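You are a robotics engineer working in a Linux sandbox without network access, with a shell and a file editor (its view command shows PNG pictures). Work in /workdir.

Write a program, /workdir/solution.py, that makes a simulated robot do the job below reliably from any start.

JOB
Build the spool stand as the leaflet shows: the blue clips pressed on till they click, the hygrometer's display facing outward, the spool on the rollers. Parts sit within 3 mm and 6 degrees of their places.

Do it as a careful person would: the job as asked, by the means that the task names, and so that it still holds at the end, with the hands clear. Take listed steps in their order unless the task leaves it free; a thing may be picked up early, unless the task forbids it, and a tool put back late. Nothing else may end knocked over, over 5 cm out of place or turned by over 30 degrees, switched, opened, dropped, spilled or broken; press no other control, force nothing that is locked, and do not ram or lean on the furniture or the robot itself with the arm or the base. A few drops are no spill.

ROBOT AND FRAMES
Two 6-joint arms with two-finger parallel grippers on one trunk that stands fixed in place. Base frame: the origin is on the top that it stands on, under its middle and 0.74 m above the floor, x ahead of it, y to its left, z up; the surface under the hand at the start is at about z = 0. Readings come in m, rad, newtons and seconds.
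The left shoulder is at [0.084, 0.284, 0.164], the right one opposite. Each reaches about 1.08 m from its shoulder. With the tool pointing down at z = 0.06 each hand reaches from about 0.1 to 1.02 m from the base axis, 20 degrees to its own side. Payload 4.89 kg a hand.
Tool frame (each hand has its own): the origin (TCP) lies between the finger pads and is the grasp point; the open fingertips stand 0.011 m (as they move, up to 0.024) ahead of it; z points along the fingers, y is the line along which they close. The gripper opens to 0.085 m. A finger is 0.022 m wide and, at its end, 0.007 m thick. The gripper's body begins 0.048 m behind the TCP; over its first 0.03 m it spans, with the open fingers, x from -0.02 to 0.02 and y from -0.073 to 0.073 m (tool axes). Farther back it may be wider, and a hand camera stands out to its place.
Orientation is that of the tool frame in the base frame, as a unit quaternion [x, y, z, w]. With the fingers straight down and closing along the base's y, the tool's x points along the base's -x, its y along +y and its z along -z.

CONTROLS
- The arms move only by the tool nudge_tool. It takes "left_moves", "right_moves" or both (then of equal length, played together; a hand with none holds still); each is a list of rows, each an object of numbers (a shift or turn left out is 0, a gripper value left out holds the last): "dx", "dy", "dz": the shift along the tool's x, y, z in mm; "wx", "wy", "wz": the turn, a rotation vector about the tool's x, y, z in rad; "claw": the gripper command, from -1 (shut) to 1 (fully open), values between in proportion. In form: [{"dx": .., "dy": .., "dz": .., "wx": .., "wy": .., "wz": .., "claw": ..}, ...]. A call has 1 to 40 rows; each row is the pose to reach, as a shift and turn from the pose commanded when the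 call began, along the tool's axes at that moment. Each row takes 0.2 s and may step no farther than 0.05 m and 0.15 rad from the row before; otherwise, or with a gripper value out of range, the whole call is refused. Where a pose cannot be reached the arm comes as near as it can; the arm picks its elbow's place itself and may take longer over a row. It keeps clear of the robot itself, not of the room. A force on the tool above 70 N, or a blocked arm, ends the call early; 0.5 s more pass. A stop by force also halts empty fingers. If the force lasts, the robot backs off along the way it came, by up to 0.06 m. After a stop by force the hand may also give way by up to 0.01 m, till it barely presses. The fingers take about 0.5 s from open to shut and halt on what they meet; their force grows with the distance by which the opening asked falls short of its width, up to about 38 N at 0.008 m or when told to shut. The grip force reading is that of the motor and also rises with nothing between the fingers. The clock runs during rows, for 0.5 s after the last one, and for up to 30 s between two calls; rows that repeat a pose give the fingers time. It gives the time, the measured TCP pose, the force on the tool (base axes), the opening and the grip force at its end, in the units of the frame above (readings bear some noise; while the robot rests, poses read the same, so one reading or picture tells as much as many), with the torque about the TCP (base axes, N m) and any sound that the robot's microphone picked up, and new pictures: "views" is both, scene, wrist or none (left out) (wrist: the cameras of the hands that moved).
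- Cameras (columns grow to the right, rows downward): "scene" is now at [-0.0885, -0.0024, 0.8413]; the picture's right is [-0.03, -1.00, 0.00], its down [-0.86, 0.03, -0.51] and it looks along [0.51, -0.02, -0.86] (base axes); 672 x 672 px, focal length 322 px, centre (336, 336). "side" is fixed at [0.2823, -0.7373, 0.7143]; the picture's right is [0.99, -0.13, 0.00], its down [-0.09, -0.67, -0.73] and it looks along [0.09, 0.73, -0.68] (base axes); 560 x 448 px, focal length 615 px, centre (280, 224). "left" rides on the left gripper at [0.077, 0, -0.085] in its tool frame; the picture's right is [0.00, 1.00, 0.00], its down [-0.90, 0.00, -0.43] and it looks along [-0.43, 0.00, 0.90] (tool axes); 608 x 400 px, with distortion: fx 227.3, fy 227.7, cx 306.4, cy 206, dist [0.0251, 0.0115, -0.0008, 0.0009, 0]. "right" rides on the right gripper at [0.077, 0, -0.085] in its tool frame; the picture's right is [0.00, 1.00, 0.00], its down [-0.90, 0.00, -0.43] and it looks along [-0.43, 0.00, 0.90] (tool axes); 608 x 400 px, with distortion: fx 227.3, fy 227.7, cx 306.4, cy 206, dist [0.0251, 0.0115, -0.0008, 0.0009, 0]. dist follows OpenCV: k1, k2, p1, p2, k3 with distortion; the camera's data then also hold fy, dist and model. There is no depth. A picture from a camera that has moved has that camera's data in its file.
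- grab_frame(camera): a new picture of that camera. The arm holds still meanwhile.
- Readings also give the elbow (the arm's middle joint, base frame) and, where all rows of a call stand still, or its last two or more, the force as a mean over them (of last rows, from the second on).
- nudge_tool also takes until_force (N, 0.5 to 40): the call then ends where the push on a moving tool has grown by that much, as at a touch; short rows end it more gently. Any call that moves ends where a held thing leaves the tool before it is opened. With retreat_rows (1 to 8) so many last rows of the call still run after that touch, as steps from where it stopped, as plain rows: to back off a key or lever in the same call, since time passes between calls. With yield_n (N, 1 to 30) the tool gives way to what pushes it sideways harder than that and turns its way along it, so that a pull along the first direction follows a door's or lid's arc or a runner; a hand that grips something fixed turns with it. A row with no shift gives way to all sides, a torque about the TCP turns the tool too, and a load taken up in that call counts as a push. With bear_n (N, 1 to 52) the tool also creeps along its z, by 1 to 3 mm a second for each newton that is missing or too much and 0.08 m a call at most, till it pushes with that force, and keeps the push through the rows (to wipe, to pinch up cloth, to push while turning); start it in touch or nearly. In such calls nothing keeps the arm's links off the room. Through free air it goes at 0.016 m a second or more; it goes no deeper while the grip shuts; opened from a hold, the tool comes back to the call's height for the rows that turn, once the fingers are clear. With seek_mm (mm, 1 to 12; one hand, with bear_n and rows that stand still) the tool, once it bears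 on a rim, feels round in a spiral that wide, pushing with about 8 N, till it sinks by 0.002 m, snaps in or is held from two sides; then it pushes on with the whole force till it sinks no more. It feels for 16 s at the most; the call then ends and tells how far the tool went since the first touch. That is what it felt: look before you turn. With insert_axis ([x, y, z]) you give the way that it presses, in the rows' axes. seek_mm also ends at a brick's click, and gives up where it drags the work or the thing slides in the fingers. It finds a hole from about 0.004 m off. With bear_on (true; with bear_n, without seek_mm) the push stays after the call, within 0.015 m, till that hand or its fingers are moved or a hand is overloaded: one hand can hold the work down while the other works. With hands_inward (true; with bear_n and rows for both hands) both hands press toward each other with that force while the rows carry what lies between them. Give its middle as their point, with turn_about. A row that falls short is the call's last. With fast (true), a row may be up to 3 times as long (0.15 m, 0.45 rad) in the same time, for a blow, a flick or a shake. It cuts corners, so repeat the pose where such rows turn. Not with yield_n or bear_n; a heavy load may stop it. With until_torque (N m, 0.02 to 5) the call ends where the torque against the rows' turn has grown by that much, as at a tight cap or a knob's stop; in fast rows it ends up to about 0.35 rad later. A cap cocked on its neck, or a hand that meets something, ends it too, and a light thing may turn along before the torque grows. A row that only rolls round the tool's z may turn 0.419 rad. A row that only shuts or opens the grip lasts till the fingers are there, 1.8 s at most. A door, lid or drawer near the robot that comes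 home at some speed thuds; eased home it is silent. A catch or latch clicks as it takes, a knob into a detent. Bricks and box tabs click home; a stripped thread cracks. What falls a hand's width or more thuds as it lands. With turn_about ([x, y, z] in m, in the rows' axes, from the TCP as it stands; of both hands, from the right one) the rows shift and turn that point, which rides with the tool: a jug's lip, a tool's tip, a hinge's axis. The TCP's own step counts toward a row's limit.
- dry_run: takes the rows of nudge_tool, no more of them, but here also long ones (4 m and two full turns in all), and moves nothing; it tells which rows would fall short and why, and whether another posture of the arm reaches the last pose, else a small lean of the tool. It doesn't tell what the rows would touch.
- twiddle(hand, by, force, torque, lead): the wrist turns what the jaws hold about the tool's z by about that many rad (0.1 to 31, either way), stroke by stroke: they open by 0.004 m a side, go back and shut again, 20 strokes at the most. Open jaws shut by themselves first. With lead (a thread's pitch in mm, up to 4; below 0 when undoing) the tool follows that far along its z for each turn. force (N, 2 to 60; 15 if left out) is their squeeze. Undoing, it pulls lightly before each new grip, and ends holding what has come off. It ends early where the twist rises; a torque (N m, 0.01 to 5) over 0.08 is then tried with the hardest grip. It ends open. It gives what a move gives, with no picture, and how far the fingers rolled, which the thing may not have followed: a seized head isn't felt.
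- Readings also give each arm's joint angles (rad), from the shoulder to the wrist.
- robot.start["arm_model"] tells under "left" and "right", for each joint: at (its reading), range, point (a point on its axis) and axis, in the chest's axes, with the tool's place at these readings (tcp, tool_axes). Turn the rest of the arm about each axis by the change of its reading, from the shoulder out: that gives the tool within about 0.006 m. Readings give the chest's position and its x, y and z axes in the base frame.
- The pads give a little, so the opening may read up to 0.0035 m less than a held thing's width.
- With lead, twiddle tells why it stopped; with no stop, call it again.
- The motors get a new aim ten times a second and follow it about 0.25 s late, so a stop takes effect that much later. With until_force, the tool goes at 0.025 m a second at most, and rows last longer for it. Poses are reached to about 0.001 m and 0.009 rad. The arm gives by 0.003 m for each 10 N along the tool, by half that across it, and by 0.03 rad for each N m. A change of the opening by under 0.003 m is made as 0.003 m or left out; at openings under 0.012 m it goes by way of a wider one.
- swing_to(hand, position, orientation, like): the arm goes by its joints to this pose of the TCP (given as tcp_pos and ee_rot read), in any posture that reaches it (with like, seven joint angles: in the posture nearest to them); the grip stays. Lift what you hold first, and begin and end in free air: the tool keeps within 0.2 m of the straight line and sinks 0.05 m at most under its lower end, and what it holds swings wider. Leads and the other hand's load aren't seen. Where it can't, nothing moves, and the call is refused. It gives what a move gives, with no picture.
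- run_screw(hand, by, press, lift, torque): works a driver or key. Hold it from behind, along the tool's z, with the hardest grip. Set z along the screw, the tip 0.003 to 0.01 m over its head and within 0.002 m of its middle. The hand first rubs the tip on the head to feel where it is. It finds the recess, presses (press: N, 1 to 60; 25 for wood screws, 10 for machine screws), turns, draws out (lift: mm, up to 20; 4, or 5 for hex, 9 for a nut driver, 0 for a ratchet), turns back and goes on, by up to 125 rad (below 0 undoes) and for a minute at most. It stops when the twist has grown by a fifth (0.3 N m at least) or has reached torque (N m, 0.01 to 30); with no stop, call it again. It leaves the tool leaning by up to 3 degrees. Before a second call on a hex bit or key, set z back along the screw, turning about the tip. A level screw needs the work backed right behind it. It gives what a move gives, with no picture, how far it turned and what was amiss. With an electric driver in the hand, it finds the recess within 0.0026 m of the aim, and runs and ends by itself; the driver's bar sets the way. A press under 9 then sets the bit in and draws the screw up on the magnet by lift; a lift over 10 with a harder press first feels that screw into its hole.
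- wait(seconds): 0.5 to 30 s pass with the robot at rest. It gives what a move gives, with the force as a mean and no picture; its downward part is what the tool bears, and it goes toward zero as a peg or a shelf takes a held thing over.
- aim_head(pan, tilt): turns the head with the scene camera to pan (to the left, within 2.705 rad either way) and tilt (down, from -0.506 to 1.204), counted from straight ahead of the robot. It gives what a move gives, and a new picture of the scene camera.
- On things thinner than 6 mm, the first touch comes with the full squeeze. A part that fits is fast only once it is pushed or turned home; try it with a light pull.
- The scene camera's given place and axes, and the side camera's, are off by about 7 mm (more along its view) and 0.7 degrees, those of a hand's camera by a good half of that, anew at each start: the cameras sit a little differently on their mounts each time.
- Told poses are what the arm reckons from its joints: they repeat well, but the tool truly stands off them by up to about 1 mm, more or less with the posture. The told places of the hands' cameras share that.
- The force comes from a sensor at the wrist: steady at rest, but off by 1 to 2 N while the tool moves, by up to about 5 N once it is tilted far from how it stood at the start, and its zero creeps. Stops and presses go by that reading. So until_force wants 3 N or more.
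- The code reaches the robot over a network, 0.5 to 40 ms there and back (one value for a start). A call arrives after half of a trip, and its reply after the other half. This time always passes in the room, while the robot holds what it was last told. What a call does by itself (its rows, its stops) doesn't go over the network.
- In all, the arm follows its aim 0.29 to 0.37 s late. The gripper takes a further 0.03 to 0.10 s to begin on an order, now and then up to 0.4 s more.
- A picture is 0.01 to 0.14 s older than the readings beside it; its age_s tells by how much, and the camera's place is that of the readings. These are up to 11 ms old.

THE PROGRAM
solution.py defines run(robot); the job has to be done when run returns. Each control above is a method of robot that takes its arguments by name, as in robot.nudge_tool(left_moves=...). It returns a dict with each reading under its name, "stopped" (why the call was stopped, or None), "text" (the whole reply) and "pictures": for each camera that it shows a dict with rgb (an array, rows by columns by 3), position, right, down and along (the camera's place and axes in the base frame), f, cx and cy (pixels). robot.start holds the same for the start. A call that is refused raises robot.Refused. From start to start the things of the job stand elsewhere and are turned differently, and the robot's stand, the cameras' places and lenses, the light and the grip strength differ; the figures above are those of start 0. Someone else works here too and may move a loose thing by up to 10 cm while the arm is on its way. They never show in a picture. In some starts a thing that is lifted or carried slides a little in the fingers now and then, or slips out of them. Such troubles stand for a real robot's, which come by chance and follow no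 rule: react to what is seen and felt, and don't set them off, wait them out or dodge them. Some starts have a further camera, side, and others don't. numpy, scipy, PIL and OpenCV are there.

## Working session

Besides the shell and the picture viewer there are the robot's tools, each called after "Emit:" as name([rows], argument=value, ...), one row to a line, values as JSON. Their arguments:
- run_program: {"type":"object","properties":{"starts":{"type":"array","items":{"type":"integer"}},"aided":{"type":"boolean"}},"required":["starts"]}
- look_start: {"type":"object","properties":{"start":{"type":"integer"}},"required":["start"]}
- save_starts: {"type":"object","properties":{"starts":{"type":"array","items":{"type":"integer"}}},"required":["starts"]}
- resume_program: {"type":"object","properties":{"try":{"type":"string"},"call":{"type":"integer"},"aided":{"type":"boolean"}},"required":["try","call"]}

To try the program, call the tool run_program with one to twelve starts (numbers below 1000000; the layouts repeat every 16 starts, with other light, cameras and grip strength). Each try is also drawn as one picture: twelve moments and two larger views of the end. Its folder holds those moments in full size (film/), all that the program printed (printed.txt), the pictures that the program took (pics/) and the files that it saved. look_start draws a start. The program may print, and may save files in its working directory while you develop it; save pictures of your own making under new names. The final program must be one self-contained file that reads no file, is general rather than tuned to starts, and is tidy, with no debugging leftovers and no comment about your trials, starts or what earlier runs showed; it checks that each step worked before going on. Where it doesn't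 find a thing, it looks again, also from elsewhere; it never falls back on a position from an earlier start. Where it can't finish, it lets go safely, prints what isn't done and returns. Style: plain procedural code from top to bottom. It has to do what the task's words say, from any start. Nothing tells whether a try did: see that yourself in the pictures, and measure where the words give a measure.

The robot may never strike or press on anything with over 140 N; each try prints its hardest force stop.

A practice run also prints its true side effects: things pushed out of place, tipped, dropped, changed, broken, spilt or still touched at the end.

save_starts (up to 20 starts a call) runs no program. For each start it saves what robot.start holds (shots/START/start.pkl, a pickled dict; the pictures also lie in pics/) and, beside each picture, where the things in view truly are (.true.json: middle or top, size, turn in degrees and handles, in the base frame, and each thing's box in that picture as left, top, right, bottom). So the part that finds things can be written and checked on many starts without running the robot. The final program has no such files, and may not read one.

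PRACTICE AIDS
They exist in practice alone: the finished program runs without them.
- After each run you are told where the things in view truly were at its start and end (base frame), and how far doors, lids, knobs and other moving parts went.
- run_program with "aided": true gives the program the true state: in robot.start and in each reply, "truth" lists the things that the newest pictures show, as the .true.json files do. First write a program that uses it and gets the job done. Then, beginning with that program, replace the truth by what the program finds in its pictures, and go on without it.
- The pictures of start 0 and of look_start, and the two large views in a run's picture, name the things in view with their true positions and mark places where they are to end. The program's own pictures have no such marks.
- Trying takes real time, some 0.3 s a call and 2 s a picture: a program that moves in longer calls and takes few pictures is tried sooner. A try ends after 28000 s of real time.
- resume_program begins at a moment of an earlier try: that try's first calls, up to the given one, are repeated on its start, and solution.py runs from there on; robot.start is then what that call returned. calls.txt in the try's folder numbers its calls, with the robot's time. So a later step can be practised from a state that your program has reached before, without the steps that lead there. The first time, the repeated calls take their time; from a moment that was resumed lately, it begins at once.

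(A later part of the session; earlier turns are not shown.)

View /workdir/pics/m0.png

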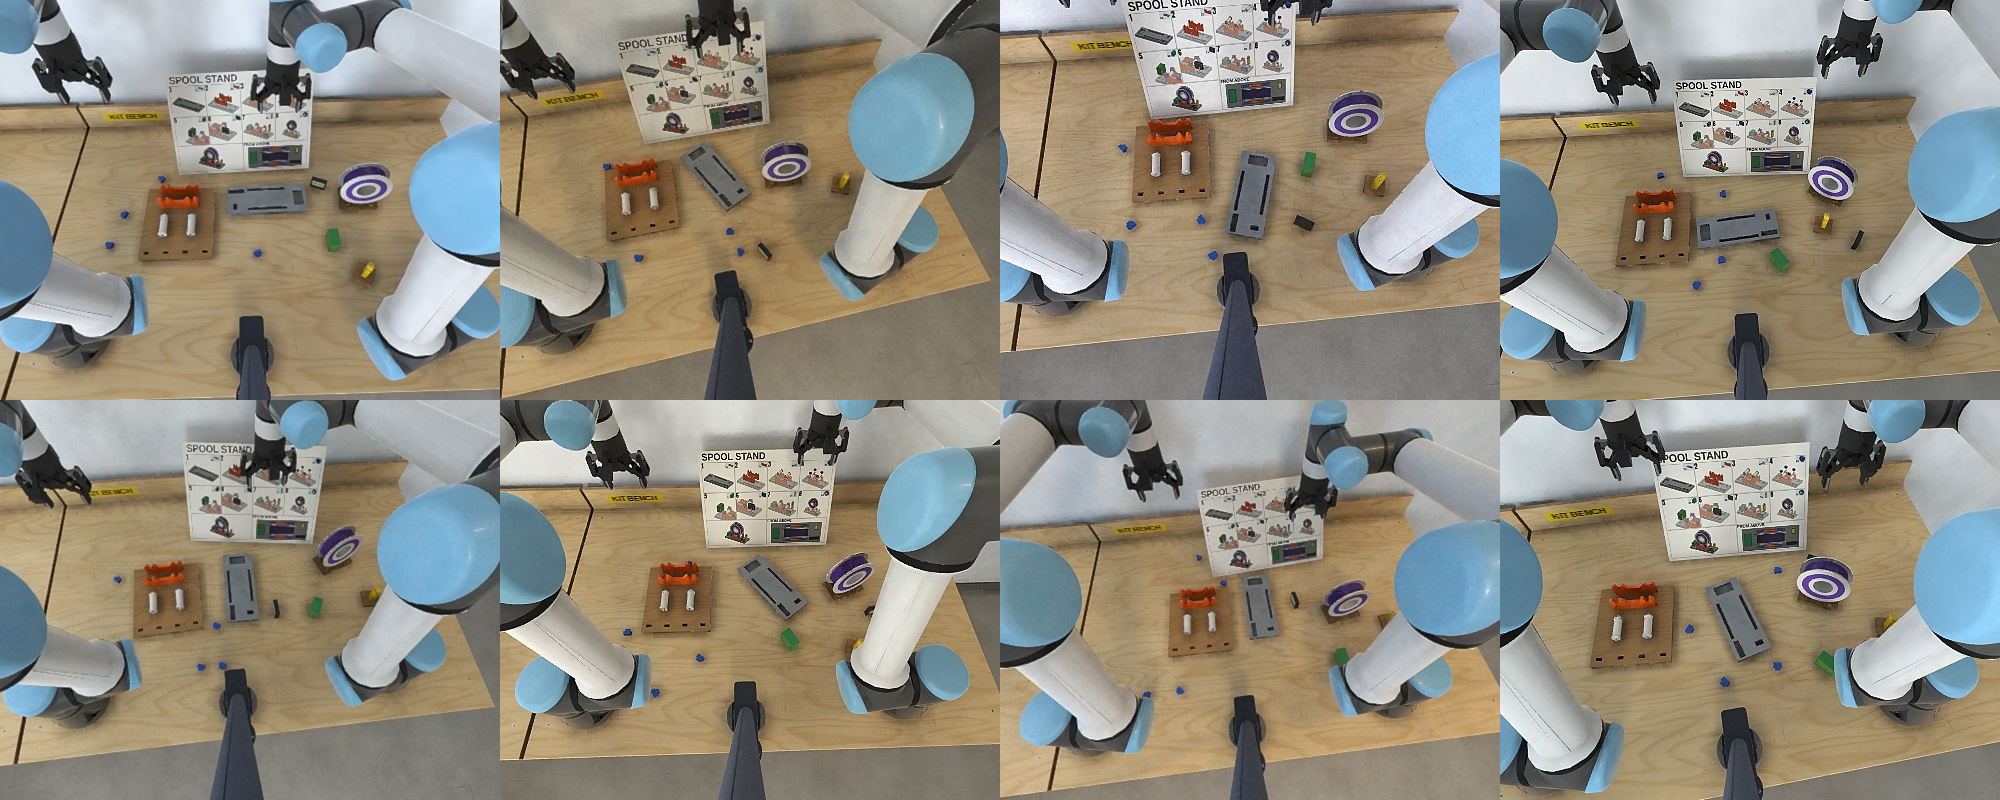

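View /workdir/pics/m1.png

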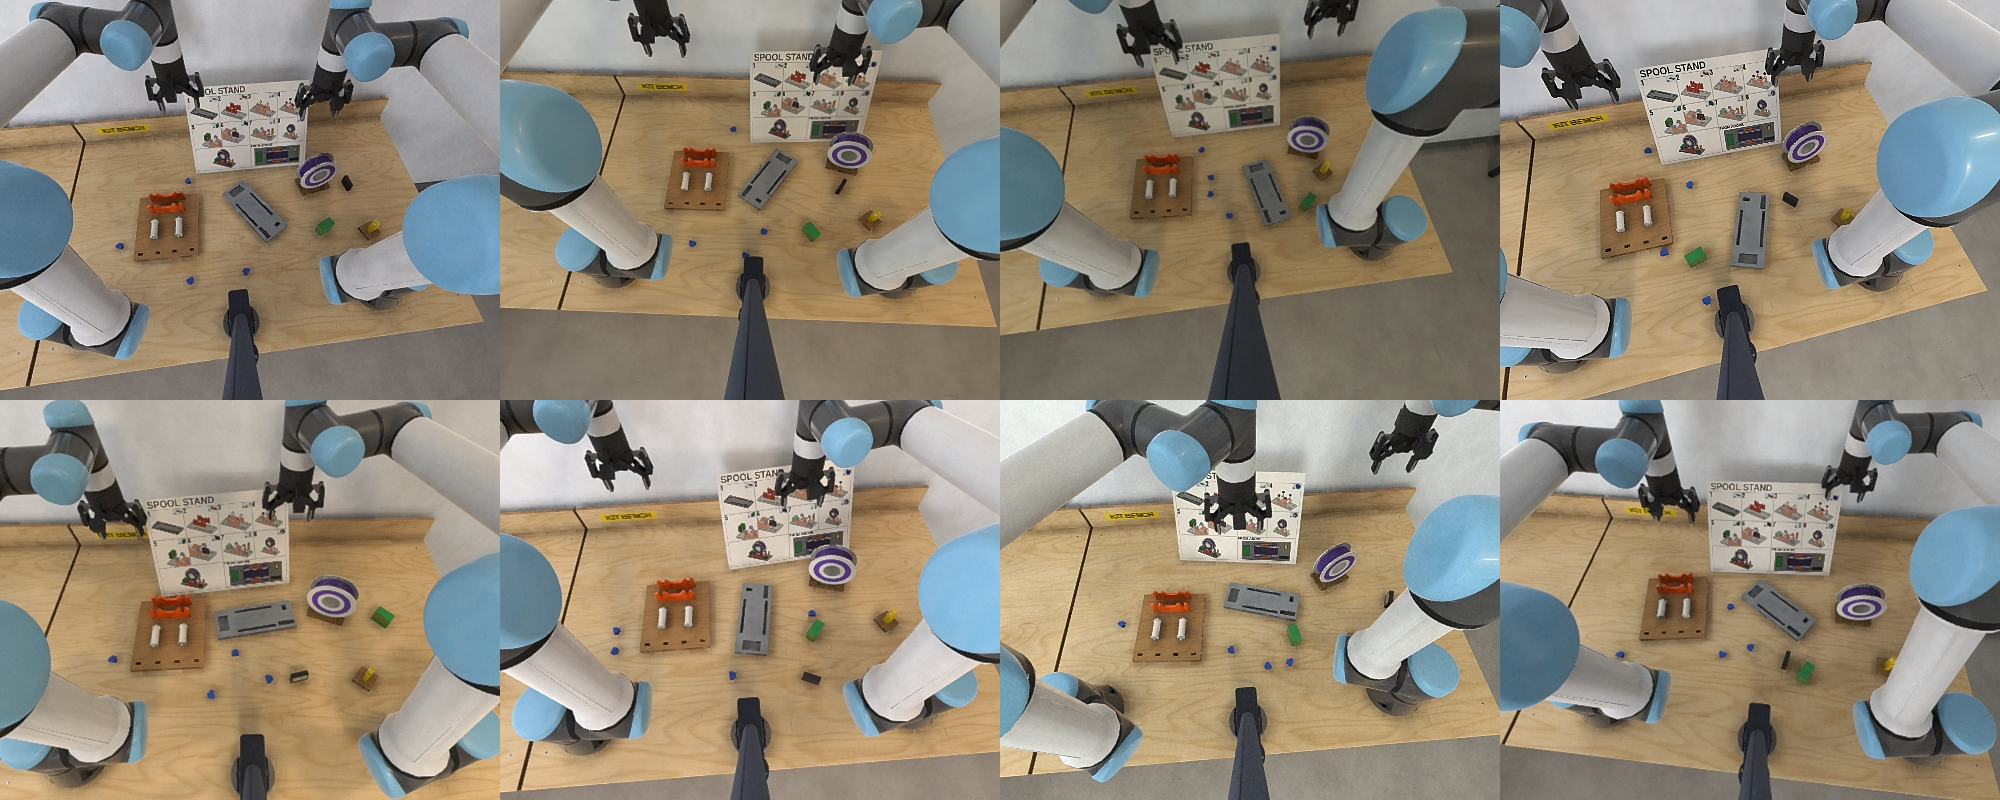

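```bash
cd /workdir; mkdir -p dev; cat > dev/lib0.py <<'E'
import numpy as np, cv2, pickle
from scipy.spatial.transform import Rotation as Rot
np.set_printoptions(precision=4, suppress=True, linewidth=160)
S = {}
def pose(h):
    r = S['r']
    return np.array(r[h+'_tcp_pos'], float), Rot.from_quat(r[h+'_ee_rot']).as_matrix()
def Rz(a): return Rot.from_euler('z', a, degrees=True).as_matrix()
def Ry(a): return Rot.from_euler('y', a, degrees=True).as_matrix()
def Rx(a): return Rot.from_euler('x', a, degrees=True).as_matrix()
DOWN = np.diag([-1., 1., -1.])
def rows_to(h, p, R, step=0.04, turn=0.12, claw=None):
    p0, R0 = pose(h)
    d = R0.T @ (np.array(p) - p0); w = Rot.from_matrix(R0.T @ R).as_rotvec()
    n = int(max(1, np.ceil(np.linalg.norm(d)/step), np.ceil(np.linalg.norm(w)/turn)))
    rows = []
    for i in range(1, n+1):
        a = i/n
        r = dict(zip(['dx','dy','dz','wx','wy','wz'], map(float, list(d*a*1000)+list(w*a))))
        if claw is not None: r['claw'] = claw
        rows.append(r)
    return rows
def go(h, p, R, step=0.04, turn=0.12, claw=None, **kw):
    while True:
        rows = rows_to(h, p, R, step, turn, claw)
        last = len(rows) <= 40
        S['r'] = S['robot'].nudge_tool(**{h+'_moves': rows[:40]}, **kw)
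        if last or S['r']['stopped']: break
    q, Q = pose(h)
    print('go', h, np.array(p), 'err', (q-p)*1000, np.degrees(Rot.from_matrix(Q@R.T).as_rotvec()).round(2), S['r']['stopped'], 'F', S['r'][h+'_force'], 'J', S['r'][h+'_joint angles'])
    return S['r']
def snap(c, name=None):
    r = S['robot'].grab_frame(camera=c)
    p = r['pictures'][c]
    if name:
        pickle.dump(dict(pic=p, r={k:v for k,v in S['r'].items() if k!='pictures'}, truth=r.get('truth')), open(name+'.pkl','wb'))
    return p
CAMP = np.array([0.077, 0, -0.085]); CAMA = np.array([-0.43, 0, 0.903])
def look(h, target, R, dist, name=None):
    p = np.array(target) - R @ (CAMP + CAMA*dist)
    go(h, p, R)
    return snap(h, name)
E
cat > dev/e1.py <<'E'
def run(robot):
    S['robot']=robot; S['r']=robot.start
    print(robot.start.keys())
    print(robot.start.get('truth'))
    h='right'
    go('left',[0.4,0.5,0.35],DOWN)
    R=Rz(2)@Ry(-28.5)@DOWN
    go(h,[0.48,-0.05,0.33],R)
    print(S['r']['text'])
    u=np.array([0.59,0,0.81]); v=np.array([-0.035,1,0]); c=np.array([0.645,0.013,0.133])
    look(h,c,R,0.26,'L_all')
    for a,b in [(0.1,0.15),(0.1,0.05),(0.1,-0.05),(0.1,-0.15),(0.0,-0.15),(0,-0.05),(0,0.05),(0,0.15),(-0.06,0.1),(-0.06,-0.1)]:
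        look(h,c+a*u+b*v,R,0.15,'L_%g_%g'%(a,b))
    go(h,[0.45,-0.05,0.2],DOWN)
    look(h,[0.436,-0.057,0.016],DOWN,0.17,'base1')
    look(h,[0.436,-0.057,0.016],Ry(20)@DOWN,0.17,'base2')
    go(h,[0.4,-0.1,0.25],DOWN)
    look(h,[0.288,-0.234,0.022],DOWN,0.17,'pod')
    look(h,[0.194,-0.305,0.04],DOWN,0.17,'eye')
    go(h,[0.4,-0.3,0.3],DOWN)
    h='left'
    look(h,[0.42,0.205,0.03],DOWN,0.18,'frames')
    look(h,[0.347,0.205,0.03],DOWN,0.16,'rollers')
    look(h,[0.27,0.205,0.03],DOWN,0.15,'slots')
    go(h,[0.3,0.39,0.1],DOWN)
    look(h,[0.298,0.396,0.006],DOWN,0.135,'clip1')
    look(h,[0.398,0.372,0.006],DOWN,0.135,'clip2')
    go(h,[0.4,0.37,0.2],DOWN)
E
cat dev/lib0.py dev/e1.py > solution.py
```

```text
(no output)
```

Emit:
run_program(starts=[0], aided=true)

```text
start 0: the program ran to its end; ended at 44 s after 47 calls; force stops 0; side effects: none; picture: runs/003_start0/film.png
truly, at the start (base frame, m): stand base middle [0.436, -0.057, 0.008], turned 91.0 degrees; orange side frame middle [0.417, 0.205, 0.033], turned -90.0 degrees; white roller middle [0.347, 0.244, 0.026], turned -90.0 degrees; orange side frame middle [0.463, 0.205, 0.033], turned -90.0 degrees; white roller middle [0.347, 0.164, 0.026], turned -90.0 degrees; green desiccant pod middle [0.288, -0.234, 0.022], turned -89.0 degrees; black hygrometer middle [0.484, -0.22, 0.019], turned -113.0 degrees; yellow filament eye middle [0.194, -0.305, 0.04], turned -119.0 degrees; small sample spool middle [0.432, -0.335, 0.084], turned -93.0 degrees; blue axle clip middle [0.298, 0.396, 0.006], turned 85.0 degrees; blue axle clip middle [0.398, 0.372, 0.006], turned -22.0 degrees; blue axle clip middle [0.261, -0.024, 0.006], turned 116.0 degrees; blue axle clip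 middle [0.526, 0.273, 0.006], turned -144.0 degrees; leaflet middle [0.645, 0.013, 0.133], turned -88.0 degrees; spool rest middle [0.432, -0.333, 0.01], turned -93.0 degrees; parts board middle [0.365, 0.205, 0.009], turned -90.0 degrees
truly, at the end (base frame, m): stand base middle [0.436, -0.057, 0.008], turned 91.0 degrees; orange side frame middle [0.417, 0.205, 0.033], turned -90.0 degrees; white roller middle [0.347, 0.244, 0.026], turned -90.0 degrees; orange side frame middle [0.463, 0.205, 0.033], turned -90.0 degrees; white roller middle [0.347, 0.164, 0.026], turned -90.0 degrees; green desiccant pod middle [0.288, -0.234, 0.022], turned -89.0 degrees; black hygrometer middle [0.484, -0.22, 0.019], turned -113.0 degrees; yellow filament eye middle [0.194, -0.305, 0.04], turned -119.0 degrees; small sample spool middle [0.432, -0.335, 0.084], turned -93.0 degrees; blue axle clip middle [0.298, 0.396, 0.006], turned 85.0 degrees; blue axle clip middle [0.398, 0.372, 0.006], turned -22.0 degrees; blue axle clip middle [0.261, -0.024, 0.006], turned 116.0 degrees; blue axle clip middle [0.526, 0.273, 0.006], turned -144.0 degrees; parts board middle [0.365, 0.205, 0.009], turned -90.0 degrees; spool rest middle [0.432, -0.333, 0.01], turned -93.0 degrees; guide rest middle [0.194, -0.305, 0.007], turned -119.0 degrees
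06  0.01  0.11] None F [-0.7, -1.2, -0.4] J [0.726, 0.668, 0.0, 1.269, 2.332, 1.88, 0.627]
go right [0.593  0.1125 0.1347] err [-0.0205 -0.3433 -0.7008] [ 0.16 -0.21  0.17] None F [-0.2, -0.5, -0.3] J [0.702, 0.59, 0.0, 1.55, 2.548, 1.868, 0.6]
go right [ 0.6    -0.0875  0.1347] err [-0.3205 -1.1433 -0.6008] [ 0.1   0.26 -0.08] None F [-0.7, -1.1, -0.6] J [0.405, 0.335, 0.0, 1.972, 2.772, 1.742, 0.33]
go right [ 0.45 -0.05  0.2 ] err [-0.3  1.4  0.6] [-0.11  0.   -0.23] None F [-0.2, 0.1, -0.1] J [0.511, 0.133, 0.0, 1.81, 1.943, 1.573, 0.515]
go right [ 0.4399 -0.057   0.0845] err [ 0.2   0.3  -1.01] [ 0.   -0.11  0.11] None F [-0.2, 0.5, 0.4] J [0.506, 0.253, 0.0, 2.011, 2.264, 1.571, 0.504]
go right [ 0.4631 -0.057   0.079 ] err [-0.3966 -0.7     0.4555] [ 0.23  0.04 -0.04] None F [-0.8, 0.3, -0.2] J [0.417, 0.407, 0.0, 1.749, 1.834, 1.429, 0.394]
go right [ 0.4  -0.1   0.25] err [0.7 0.6 0.1] [-0.34 -0.23  0.23] None F [-0.4, -0.1, -0.6] J [0.468, -0.075, 0.0, 1.892, 1.817, 1.578, 0.466]
go right [ 0.2919 -0.234   0.0905] err [-1.4   1.3  -0.01] [ 0.23  0.11 -0.34] None F [-0.4, 0.4, 0.2] J [0.209, -0.372, 0.0, 2.562, 2.189, 1.567, 0.215]
go right [ 0.1979 -0.305   0.1085] err [31.3  23.3  -5.81] [-0.11  0.11  0.23] None F [0.0, 0.8, -0.5] J [0.028, -0.784, 0.0, 2.665, 1.881, 1.573, 0.023]
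go right [ 0.4 -0.3  0.3] err [-1.1 -0.3 -0.2] [-0.11  0.11 -0.34] None F [-0.2, -0.1, 0.2] J [-0.042, -0.379, 0.0, 1.993, 1.611, 1.573, -0.037]
go left [0.4196 0.205  0.1075] err [-0.6  -0.9  -0.34] [ 0.23  0.11 -0.11] None F [0.9, -0.4, -0.3] J [0.218, -0.03, 0.0, 2.257, 2.224, 1.574, 0.216]
go left [0.3552 0.205  0.0895] err [0.4  0.4  0.52] [ 0.   -0.11  0.46] None F [0.7, -0.5, -0.1] J [0.251, -0.141, 0.0, 2.412, 2.272, 1.571, 0.26]
go left [0.2825 0.205  0.0804] err [ 0.1  -0.3  -0.35] [ 0.   -0.23  0.  ] None F [0.4, 0.0, 0.0] J [0.321, -0.297, 0.0, 2.555, 2.26, 1.571, 0.321]
go left [0.3  0.39 0.1 ] err [ 1.2  0.3 -0.7] [-0.34  0.   -0.11] None F [1.0, -0.6, -0.8] J [-0.469, -0.641, 0.0, 2.641, 1.997, 1.564, -0.471]
go left [0.3169 0.396  0.0429] err [-0.85   0.3   -0.605] [ 0.23  0.46 -0.11] None F [0.1, 0.1, 0.1] J [-0.449, -0.386, 0.0, 2.724, 2.332, 1.578, -0.45]
go left [0.417  0.372  0.0429] err [-0.25   0.6    0.895] [-0.23 -0.11 -0.11] None F [0.6, -0.5, -0.7] J [-0.251, -0.035, 0.0, 2.489, 2.454, 1.567, -0.253]
go left [0.4  0.37 0.2 ] err [ 0.3 -1.3  0.2] [-0.23  0.   -0.11] None F [0.9, -0.7, -1.7] J [-0.253, -0.38, 0.0, 2.251, 1.873, 1.567, -0.255]
```

```bash
cd /workdir; ls runs/003_start0 runs/003_start0/pics; head -c 5000 runs/003_start0/printed.txt; cat runs/003_start0/calls.txt | head -8
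cat > dev/mont.py <<'E'
import sys,pickle,numpy as np,cv2
from PIL import Image
def load(f):
    if f.endswith('.pkl'): return pickle.load(open(f,'rb'))['pic']['rgb']
    return np.array(Image.open(f).convert('RGB'))
def mont(ims,out,cols=2,scale=1.0,rot=False):
    ims=[cv2.resize(np.ascontiguousarray(i[::-1,::-1] if rot else i),None,fx=scale,fy=scale,interpolation=cv2.INTER_CUBIC) for i in ims]
    h=max(i.shape[0] for i in ims); w=max(i.shape[1] for i in ims)
    M=np.zeros((h*((len(ims)+cols-1)//cols),w*cols,3),np.uint8)
    for k,i in enumerate(ims): M[(k//cols)*h:(k//cols)*h+i.shape[0],(k%cols)*w:(k%cols)*w+i.shape[1]]=i
    Image.fromarray(M).save(out)
if __name__=='__main__':
    out,cols,scale,rot=sys.argv[1],int(sys.argv[2]),float(sys.argv[3]),int(sys.argv[4])
    mont([load(f) for f in sys.argv[5:]],out,cols,scale,rot)
E
cd runs/003_start0; python3 ../../dev/mont.py ../../pics/a.png 1 2.5 1 L_all.pkl
```

```text
runs/003_start0:
L_-0.06_-0.1.pkl
L_-0.06_0.1.pkl
L_0.1_-0.05.pkl
L_0.1_-0.15.pkl
L_0.1_0.05.pkl
L_0.1_0.15.pkl
L_0_-0.05.pkl
L_0_-0.15.pkl
L_0_0.05.pkl
L_0_0.15.pkl
L_all.pkl
base1.pkl
base2.pkl
calls.txt
clip1.pkl
clip2.pkl
eye.pkl
film
film.png
frames.pkl
pics
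pod.pkl
printed.txt
rollers.pkl
slots.pkl
solution.py

runs/003_start0/pics:
000_left.json
000_left.png
000_right.json
000_right.png
000_scene.json
000_scene.png
000_side.json
000_side.png
005_right.json
005_right.png
007_right.json
007_right.png
009_right.json
009_right.png
011_right.json
011_right.png
014_right.json
014_right.png
016_right.json
016_right.png
018_right.json
018_right.png
020_right.json
020_right.png
023_right.json
023_right.png
025_right.json
025_right.png
027_right.json
027_right.png
031_right.json
031_right.png
033_right.json
033_right.png
036_right.json
036_right.png
039_right.json
039_right.png
043_left.json
043_left.png
045_left.json
045_left.png
047_left.json
047_left.png
050_left.json
050_left.png
053_left.json
053_left.png
dict_keys(['stopped', 'text', 'time_s', 'left_tcp_pos', 'left_ee_rot', 'left_force', 'left_ft_torque', 'left_finger_gap', 'left_gripper_force', 'left_joint angles', 'left_elbow', 'right_tcp_pos', 'right_ee_rot', 'right_force', 'right_ft_torque', 'right_finger_gap', 'right_gripper_force', 'right_joint angles', 'right_elbow', 'chest position', 'chest axes', 'head pan, tilt', 'truth', 'pictures', 'arm_model'])
[{'name': 'stand base', 'centre': [0.436, -0.057, 0.008], 'size': [0.24, 0.096, 0.016], 'yaw': 91.0, 'tilt': 0, 'foot_top_z': [0.0, 0.016]}, {'name': 'orange side frame', 'centre': [0.417, 0.205, 0.033], 'size': [0.116, 0.008, 0.054], 'yaw': -90.0, 'tilt': 0, 'foot_top_z': [0.006, 0.06]}, {'name': 'white roller', 'centre': [0.347, 0.244, 0.026], 'size': [0.024, 0.024, 0.075], 'yaw': -90.0, 'tilt': 90, 'foot_top_z': [0.013, 0.038]}, {'name': 'orange side frame', 'centre': [0.463, 0.205, 0.033], 'size': [0.116, 0.008, 0.054], 'yaw': -90.0, 'tilt': 0, 'foot_top_z': [0.006, 0.06]}, {'name': 'white roller', 'centre': [0.347, 0.164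, 0.026], 'size': [0.024, 0.024, 0.075], 'yaw': -90.0, 'tilt': 90, 'foot_top_z': [0.013, 0.038]}, {'name': 'green desiccant pod', 'centre': [0.288, -0.234, 0.022], 'size': [0.028, 0.052, 0.044], 'yaw': -89.0, 'tilt': 0, 'foot_top_z': [0.0, 0.044]}, {'name': 'black hygrometer', 'centre': [0.484, -0.22, 0.019], 'size': [0.048, 0.014, 0.038], 'yaw': -113.0, 'tilt': 0, 'foot_top_z': [0.0, 0.038]}, {'name': 'yellow filament eye', 'centre': [0.194, -0.305, 0.04], 'size': [0.014, 0.02, 0.068], 'yaw': -119.0, 'tilt': 0, 'foot_top_z': [0.006, 0.074]}, {'name': 'small sample spool', 'centre': [0.432, -0.335, 0.084], 'size': [0.14, 0.14, 0.044], 'yaw': -93.0, 'tilt': 90, 'foot_top_z': [0.012, 0.156]}, {'name': 'blue axle clip', 'centre': [0.298, 0.396, 0.006], 'size': [0.022, 0.012, 0.019], 'yaw': 85.0, 'tilt': 90, 'foot_top_z': [0.0, 0.012]}, {'name': 'blue axle clip', 'centre': [0.398, 0.372, 0.006], 'size': [0.022, 0.012, 0.019], 'yaw': -22.0, 'tilt': 90, 'foot_top_z': [0.0, 0.012]}, {'name': 'blue axle clip', 'centre': [0.261, -0.024, 0.006], 'size': [0.022, 0.012, 0.019], 'yaw': 116.0, 'tilt': 90, 'foot_top_z': [0.0, 0.012]}, {'name': 'blue axle clip', 'centre': [0.526, 0.273, 0.006], 'size': [0.022, 0.012, 0.019], 'yaw': -144.0, 'tilt': 90, 'foot_top_z': [0.0, 0.012]}, {'name': 'leaflet', 'centre': [0.645, 0.013, 0.133], 'size': [0.42, 0.193, 0.265], 'yaw': -88.0, 'tilt': 0, 'foot_top_z': [0.0, 0.265]}, {'name': 'spool rest', 'centre': [0.432, -0.333, 0.01], 'size': [0.112, 0.072, 0.02], 'yaw': -93.0, 'tilt': 0, 'foot_top_z': [0.0, 0.02]}, {'name': 'parts board', 'centre': [0.365, 0.205, 0.009], 'size': [0.204, 0.232, 0.018], 'yaw': -90.0, 'tilt': 0, 'foot_top_z': [0.0, 0.018]}]
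go left [0.4  0.5  0.35] err [ 0.7  0.7 -0.2] [ 0.    0.11 -0.11] None F [0.8, -0.9, 0.0] J [-0.625, -0.401, 0.0, 1.88, 1.477, 1.571, -0.627]
go right [ 0.48 -0.05  0.33] err [0.2 0.1 0.3] [ 0.21  0.13 -0.05] None F [0.0, -1.0, -0.4] J [0.59, -0.038, 0.0, 1.833, 2.227, 1.82, 0.501]
time_s: 4.1
left_tcp_pos: [0.4007, 0.5007, 0.3498]
left_ee_rot: [0.001, 1.0, -0.001, -0.001]
left_force: [0.9, -1.0, -0.4]
left_ft_torque: [0.14, 0.11, -0.02]
left_finger_gap: 0.0851
left_gripper_force: 0.1
left_joint angles: [-0.625, -0.403, 0.0, 1.88, 1.475, 1.571, -0.627]
left_elbow: [-0.0708, 0.3169, 0.5549]
right_tcp_pos: [0.4802, -0.0499, 0.3303]
right_ee_rot: [-0.016, 0.969, 0.006, 0.245]
right_force: [0.0, -1.0, -0.4]
right_ft_torque: [0.1, 0.04, 0.12]
right_finger_gap: 0.0851
right_gripper_force: 0.0
right_joint angles: [0.59, -0.038, 0.0, 1.833, 2.227, 1.82, 0.501]
right_elbow: [0.043, -0.4231, 0.589]
right joints allow a turn about the tool's z of: [2.443, -3.491]
chest position: [0.0, -0.0001, 0.164]
chest axes: [[1.0, -0.0001, 0.0], [0.0001, 1.0, 0.0], [0.0, 0.0, 1.0]]
head pan, tilt: [-0.033, 1.035]
go right [0.543  0.0094 0.248 ] err [-0.0105  0.5616 -0.4241] [-0.37  0.25 -0.08] None F [-0.2, -1.3, -0.3] J [0.62, 0.232, 0.0, 1.752, 2.402, 1.84, 0.527]
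go right [0.6857 0.1625 0.2643] err [-0.5705 -0.5433  1.3992] [ 0.08 -0.21  0.03] None F [-1.2, -1.6, 0.7] J [0.674, 0.712, 0.0, 0.983, 2.108, 1.859, 0.576]
go right [0.6892 0.0625 0.2643] err [ 0.2295 -0.0433 -0.2008] [ 0.39 -0.34  0.23] None F [-1.0, -0.3, 0.8] J [0.557, 0.536, 0.0, 1.285, 2.269, 1.808, 0.464]
go right [ 0.6927 -0.0375  0.2643] err [-0.5705  0.3567  0.3992] [-0.24  0.23  0.31] None F [-0.1, -1.3, -0.6] J [0.422, 0.4, 0.0, 1.489, 2.351, 1.751, 0.339]
go right [ 0.6962 -0.1375  0.2643] err [-0.2705  1.1567  0.3992] [-0.31  0.14 -0.31] None F [-0.4, -0.8, -0.2] J [0.267, 0.291, 0.0, 1.644, 2.417, 1.686, 0.208]
go right [ 0.6372 -0.1375  0.1833] err [ 0.6295 -0.7433 -0.2008] [ 0.28 -0.35 -0.28] None F [-0.1, -0.9, -0.1] J [0.29, 0.269, 0.0, 1.916, 2.674, 1.691, 0.23]
go right [ 0.6337 -0.0375  0.1833] err [-0.4705  0.0567 -0.7008] [-0.04  0.26  0.  ] None F [-0.2, -1.2, -0.5] J [0.463, 0.377, 0.0, 1.751, 2.581, 1.766, 0.38]
go right [0.6302 0.0625 0.1833] err 1 2.5 s nudge_tool
2 4.1 s nudge_tool
3 5.3 s nudge_tool
4 5.3 s grab_frame
5 7.2 s nudge_tool
6 7.2 s grab_frame
7 8.4 s nudge_tool
8 8.4 s grab_frame
```

View /workdir/pics/a.png

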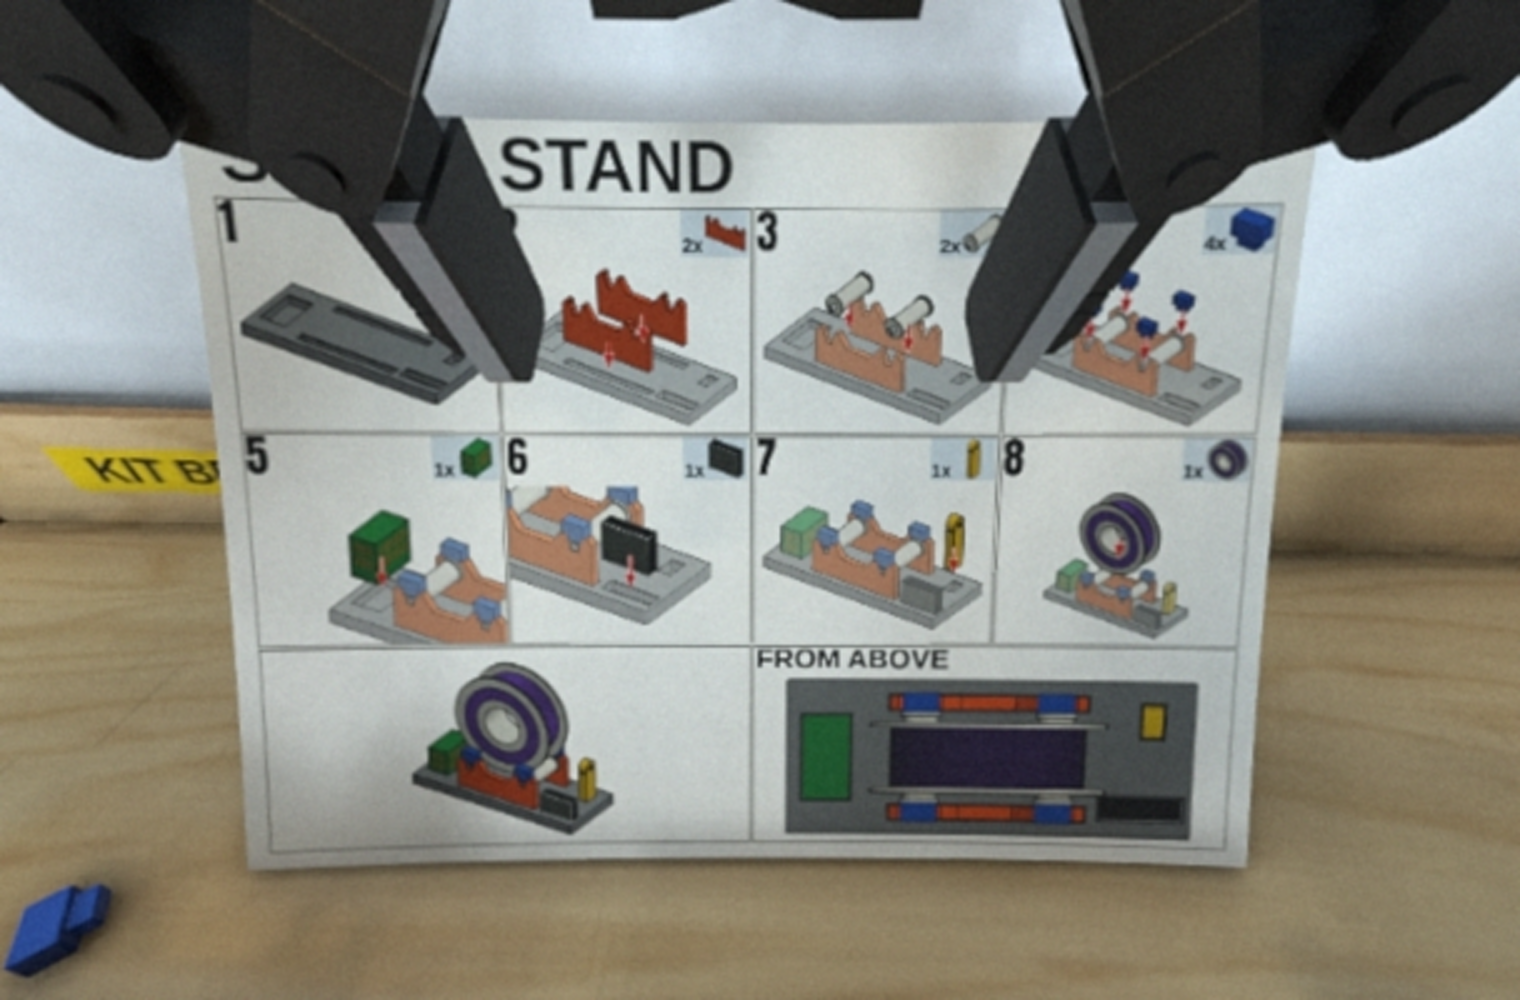

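```bash
cd /workdir/runs/003_start0; python3 ../../dev/mont.py ../../pics/a.png 2 1.6 1 L_0.1_0.05.pkl L_0.1_-0.15.pkl L_0_-0.05.pkl L_-0.06_-0.1.pkl;  python3 ../../dev/mont.py ../../pics/b.png 2 1.6 1 base1.pkl base2.pkl pod.pkl eye.pkl;  python3 ../../dev/mont.py ../../pics/c.png 2 1.6 1 frames.pkl rollers.pkl slots.pkl clip1.pkl
```

```text
(no output)
```

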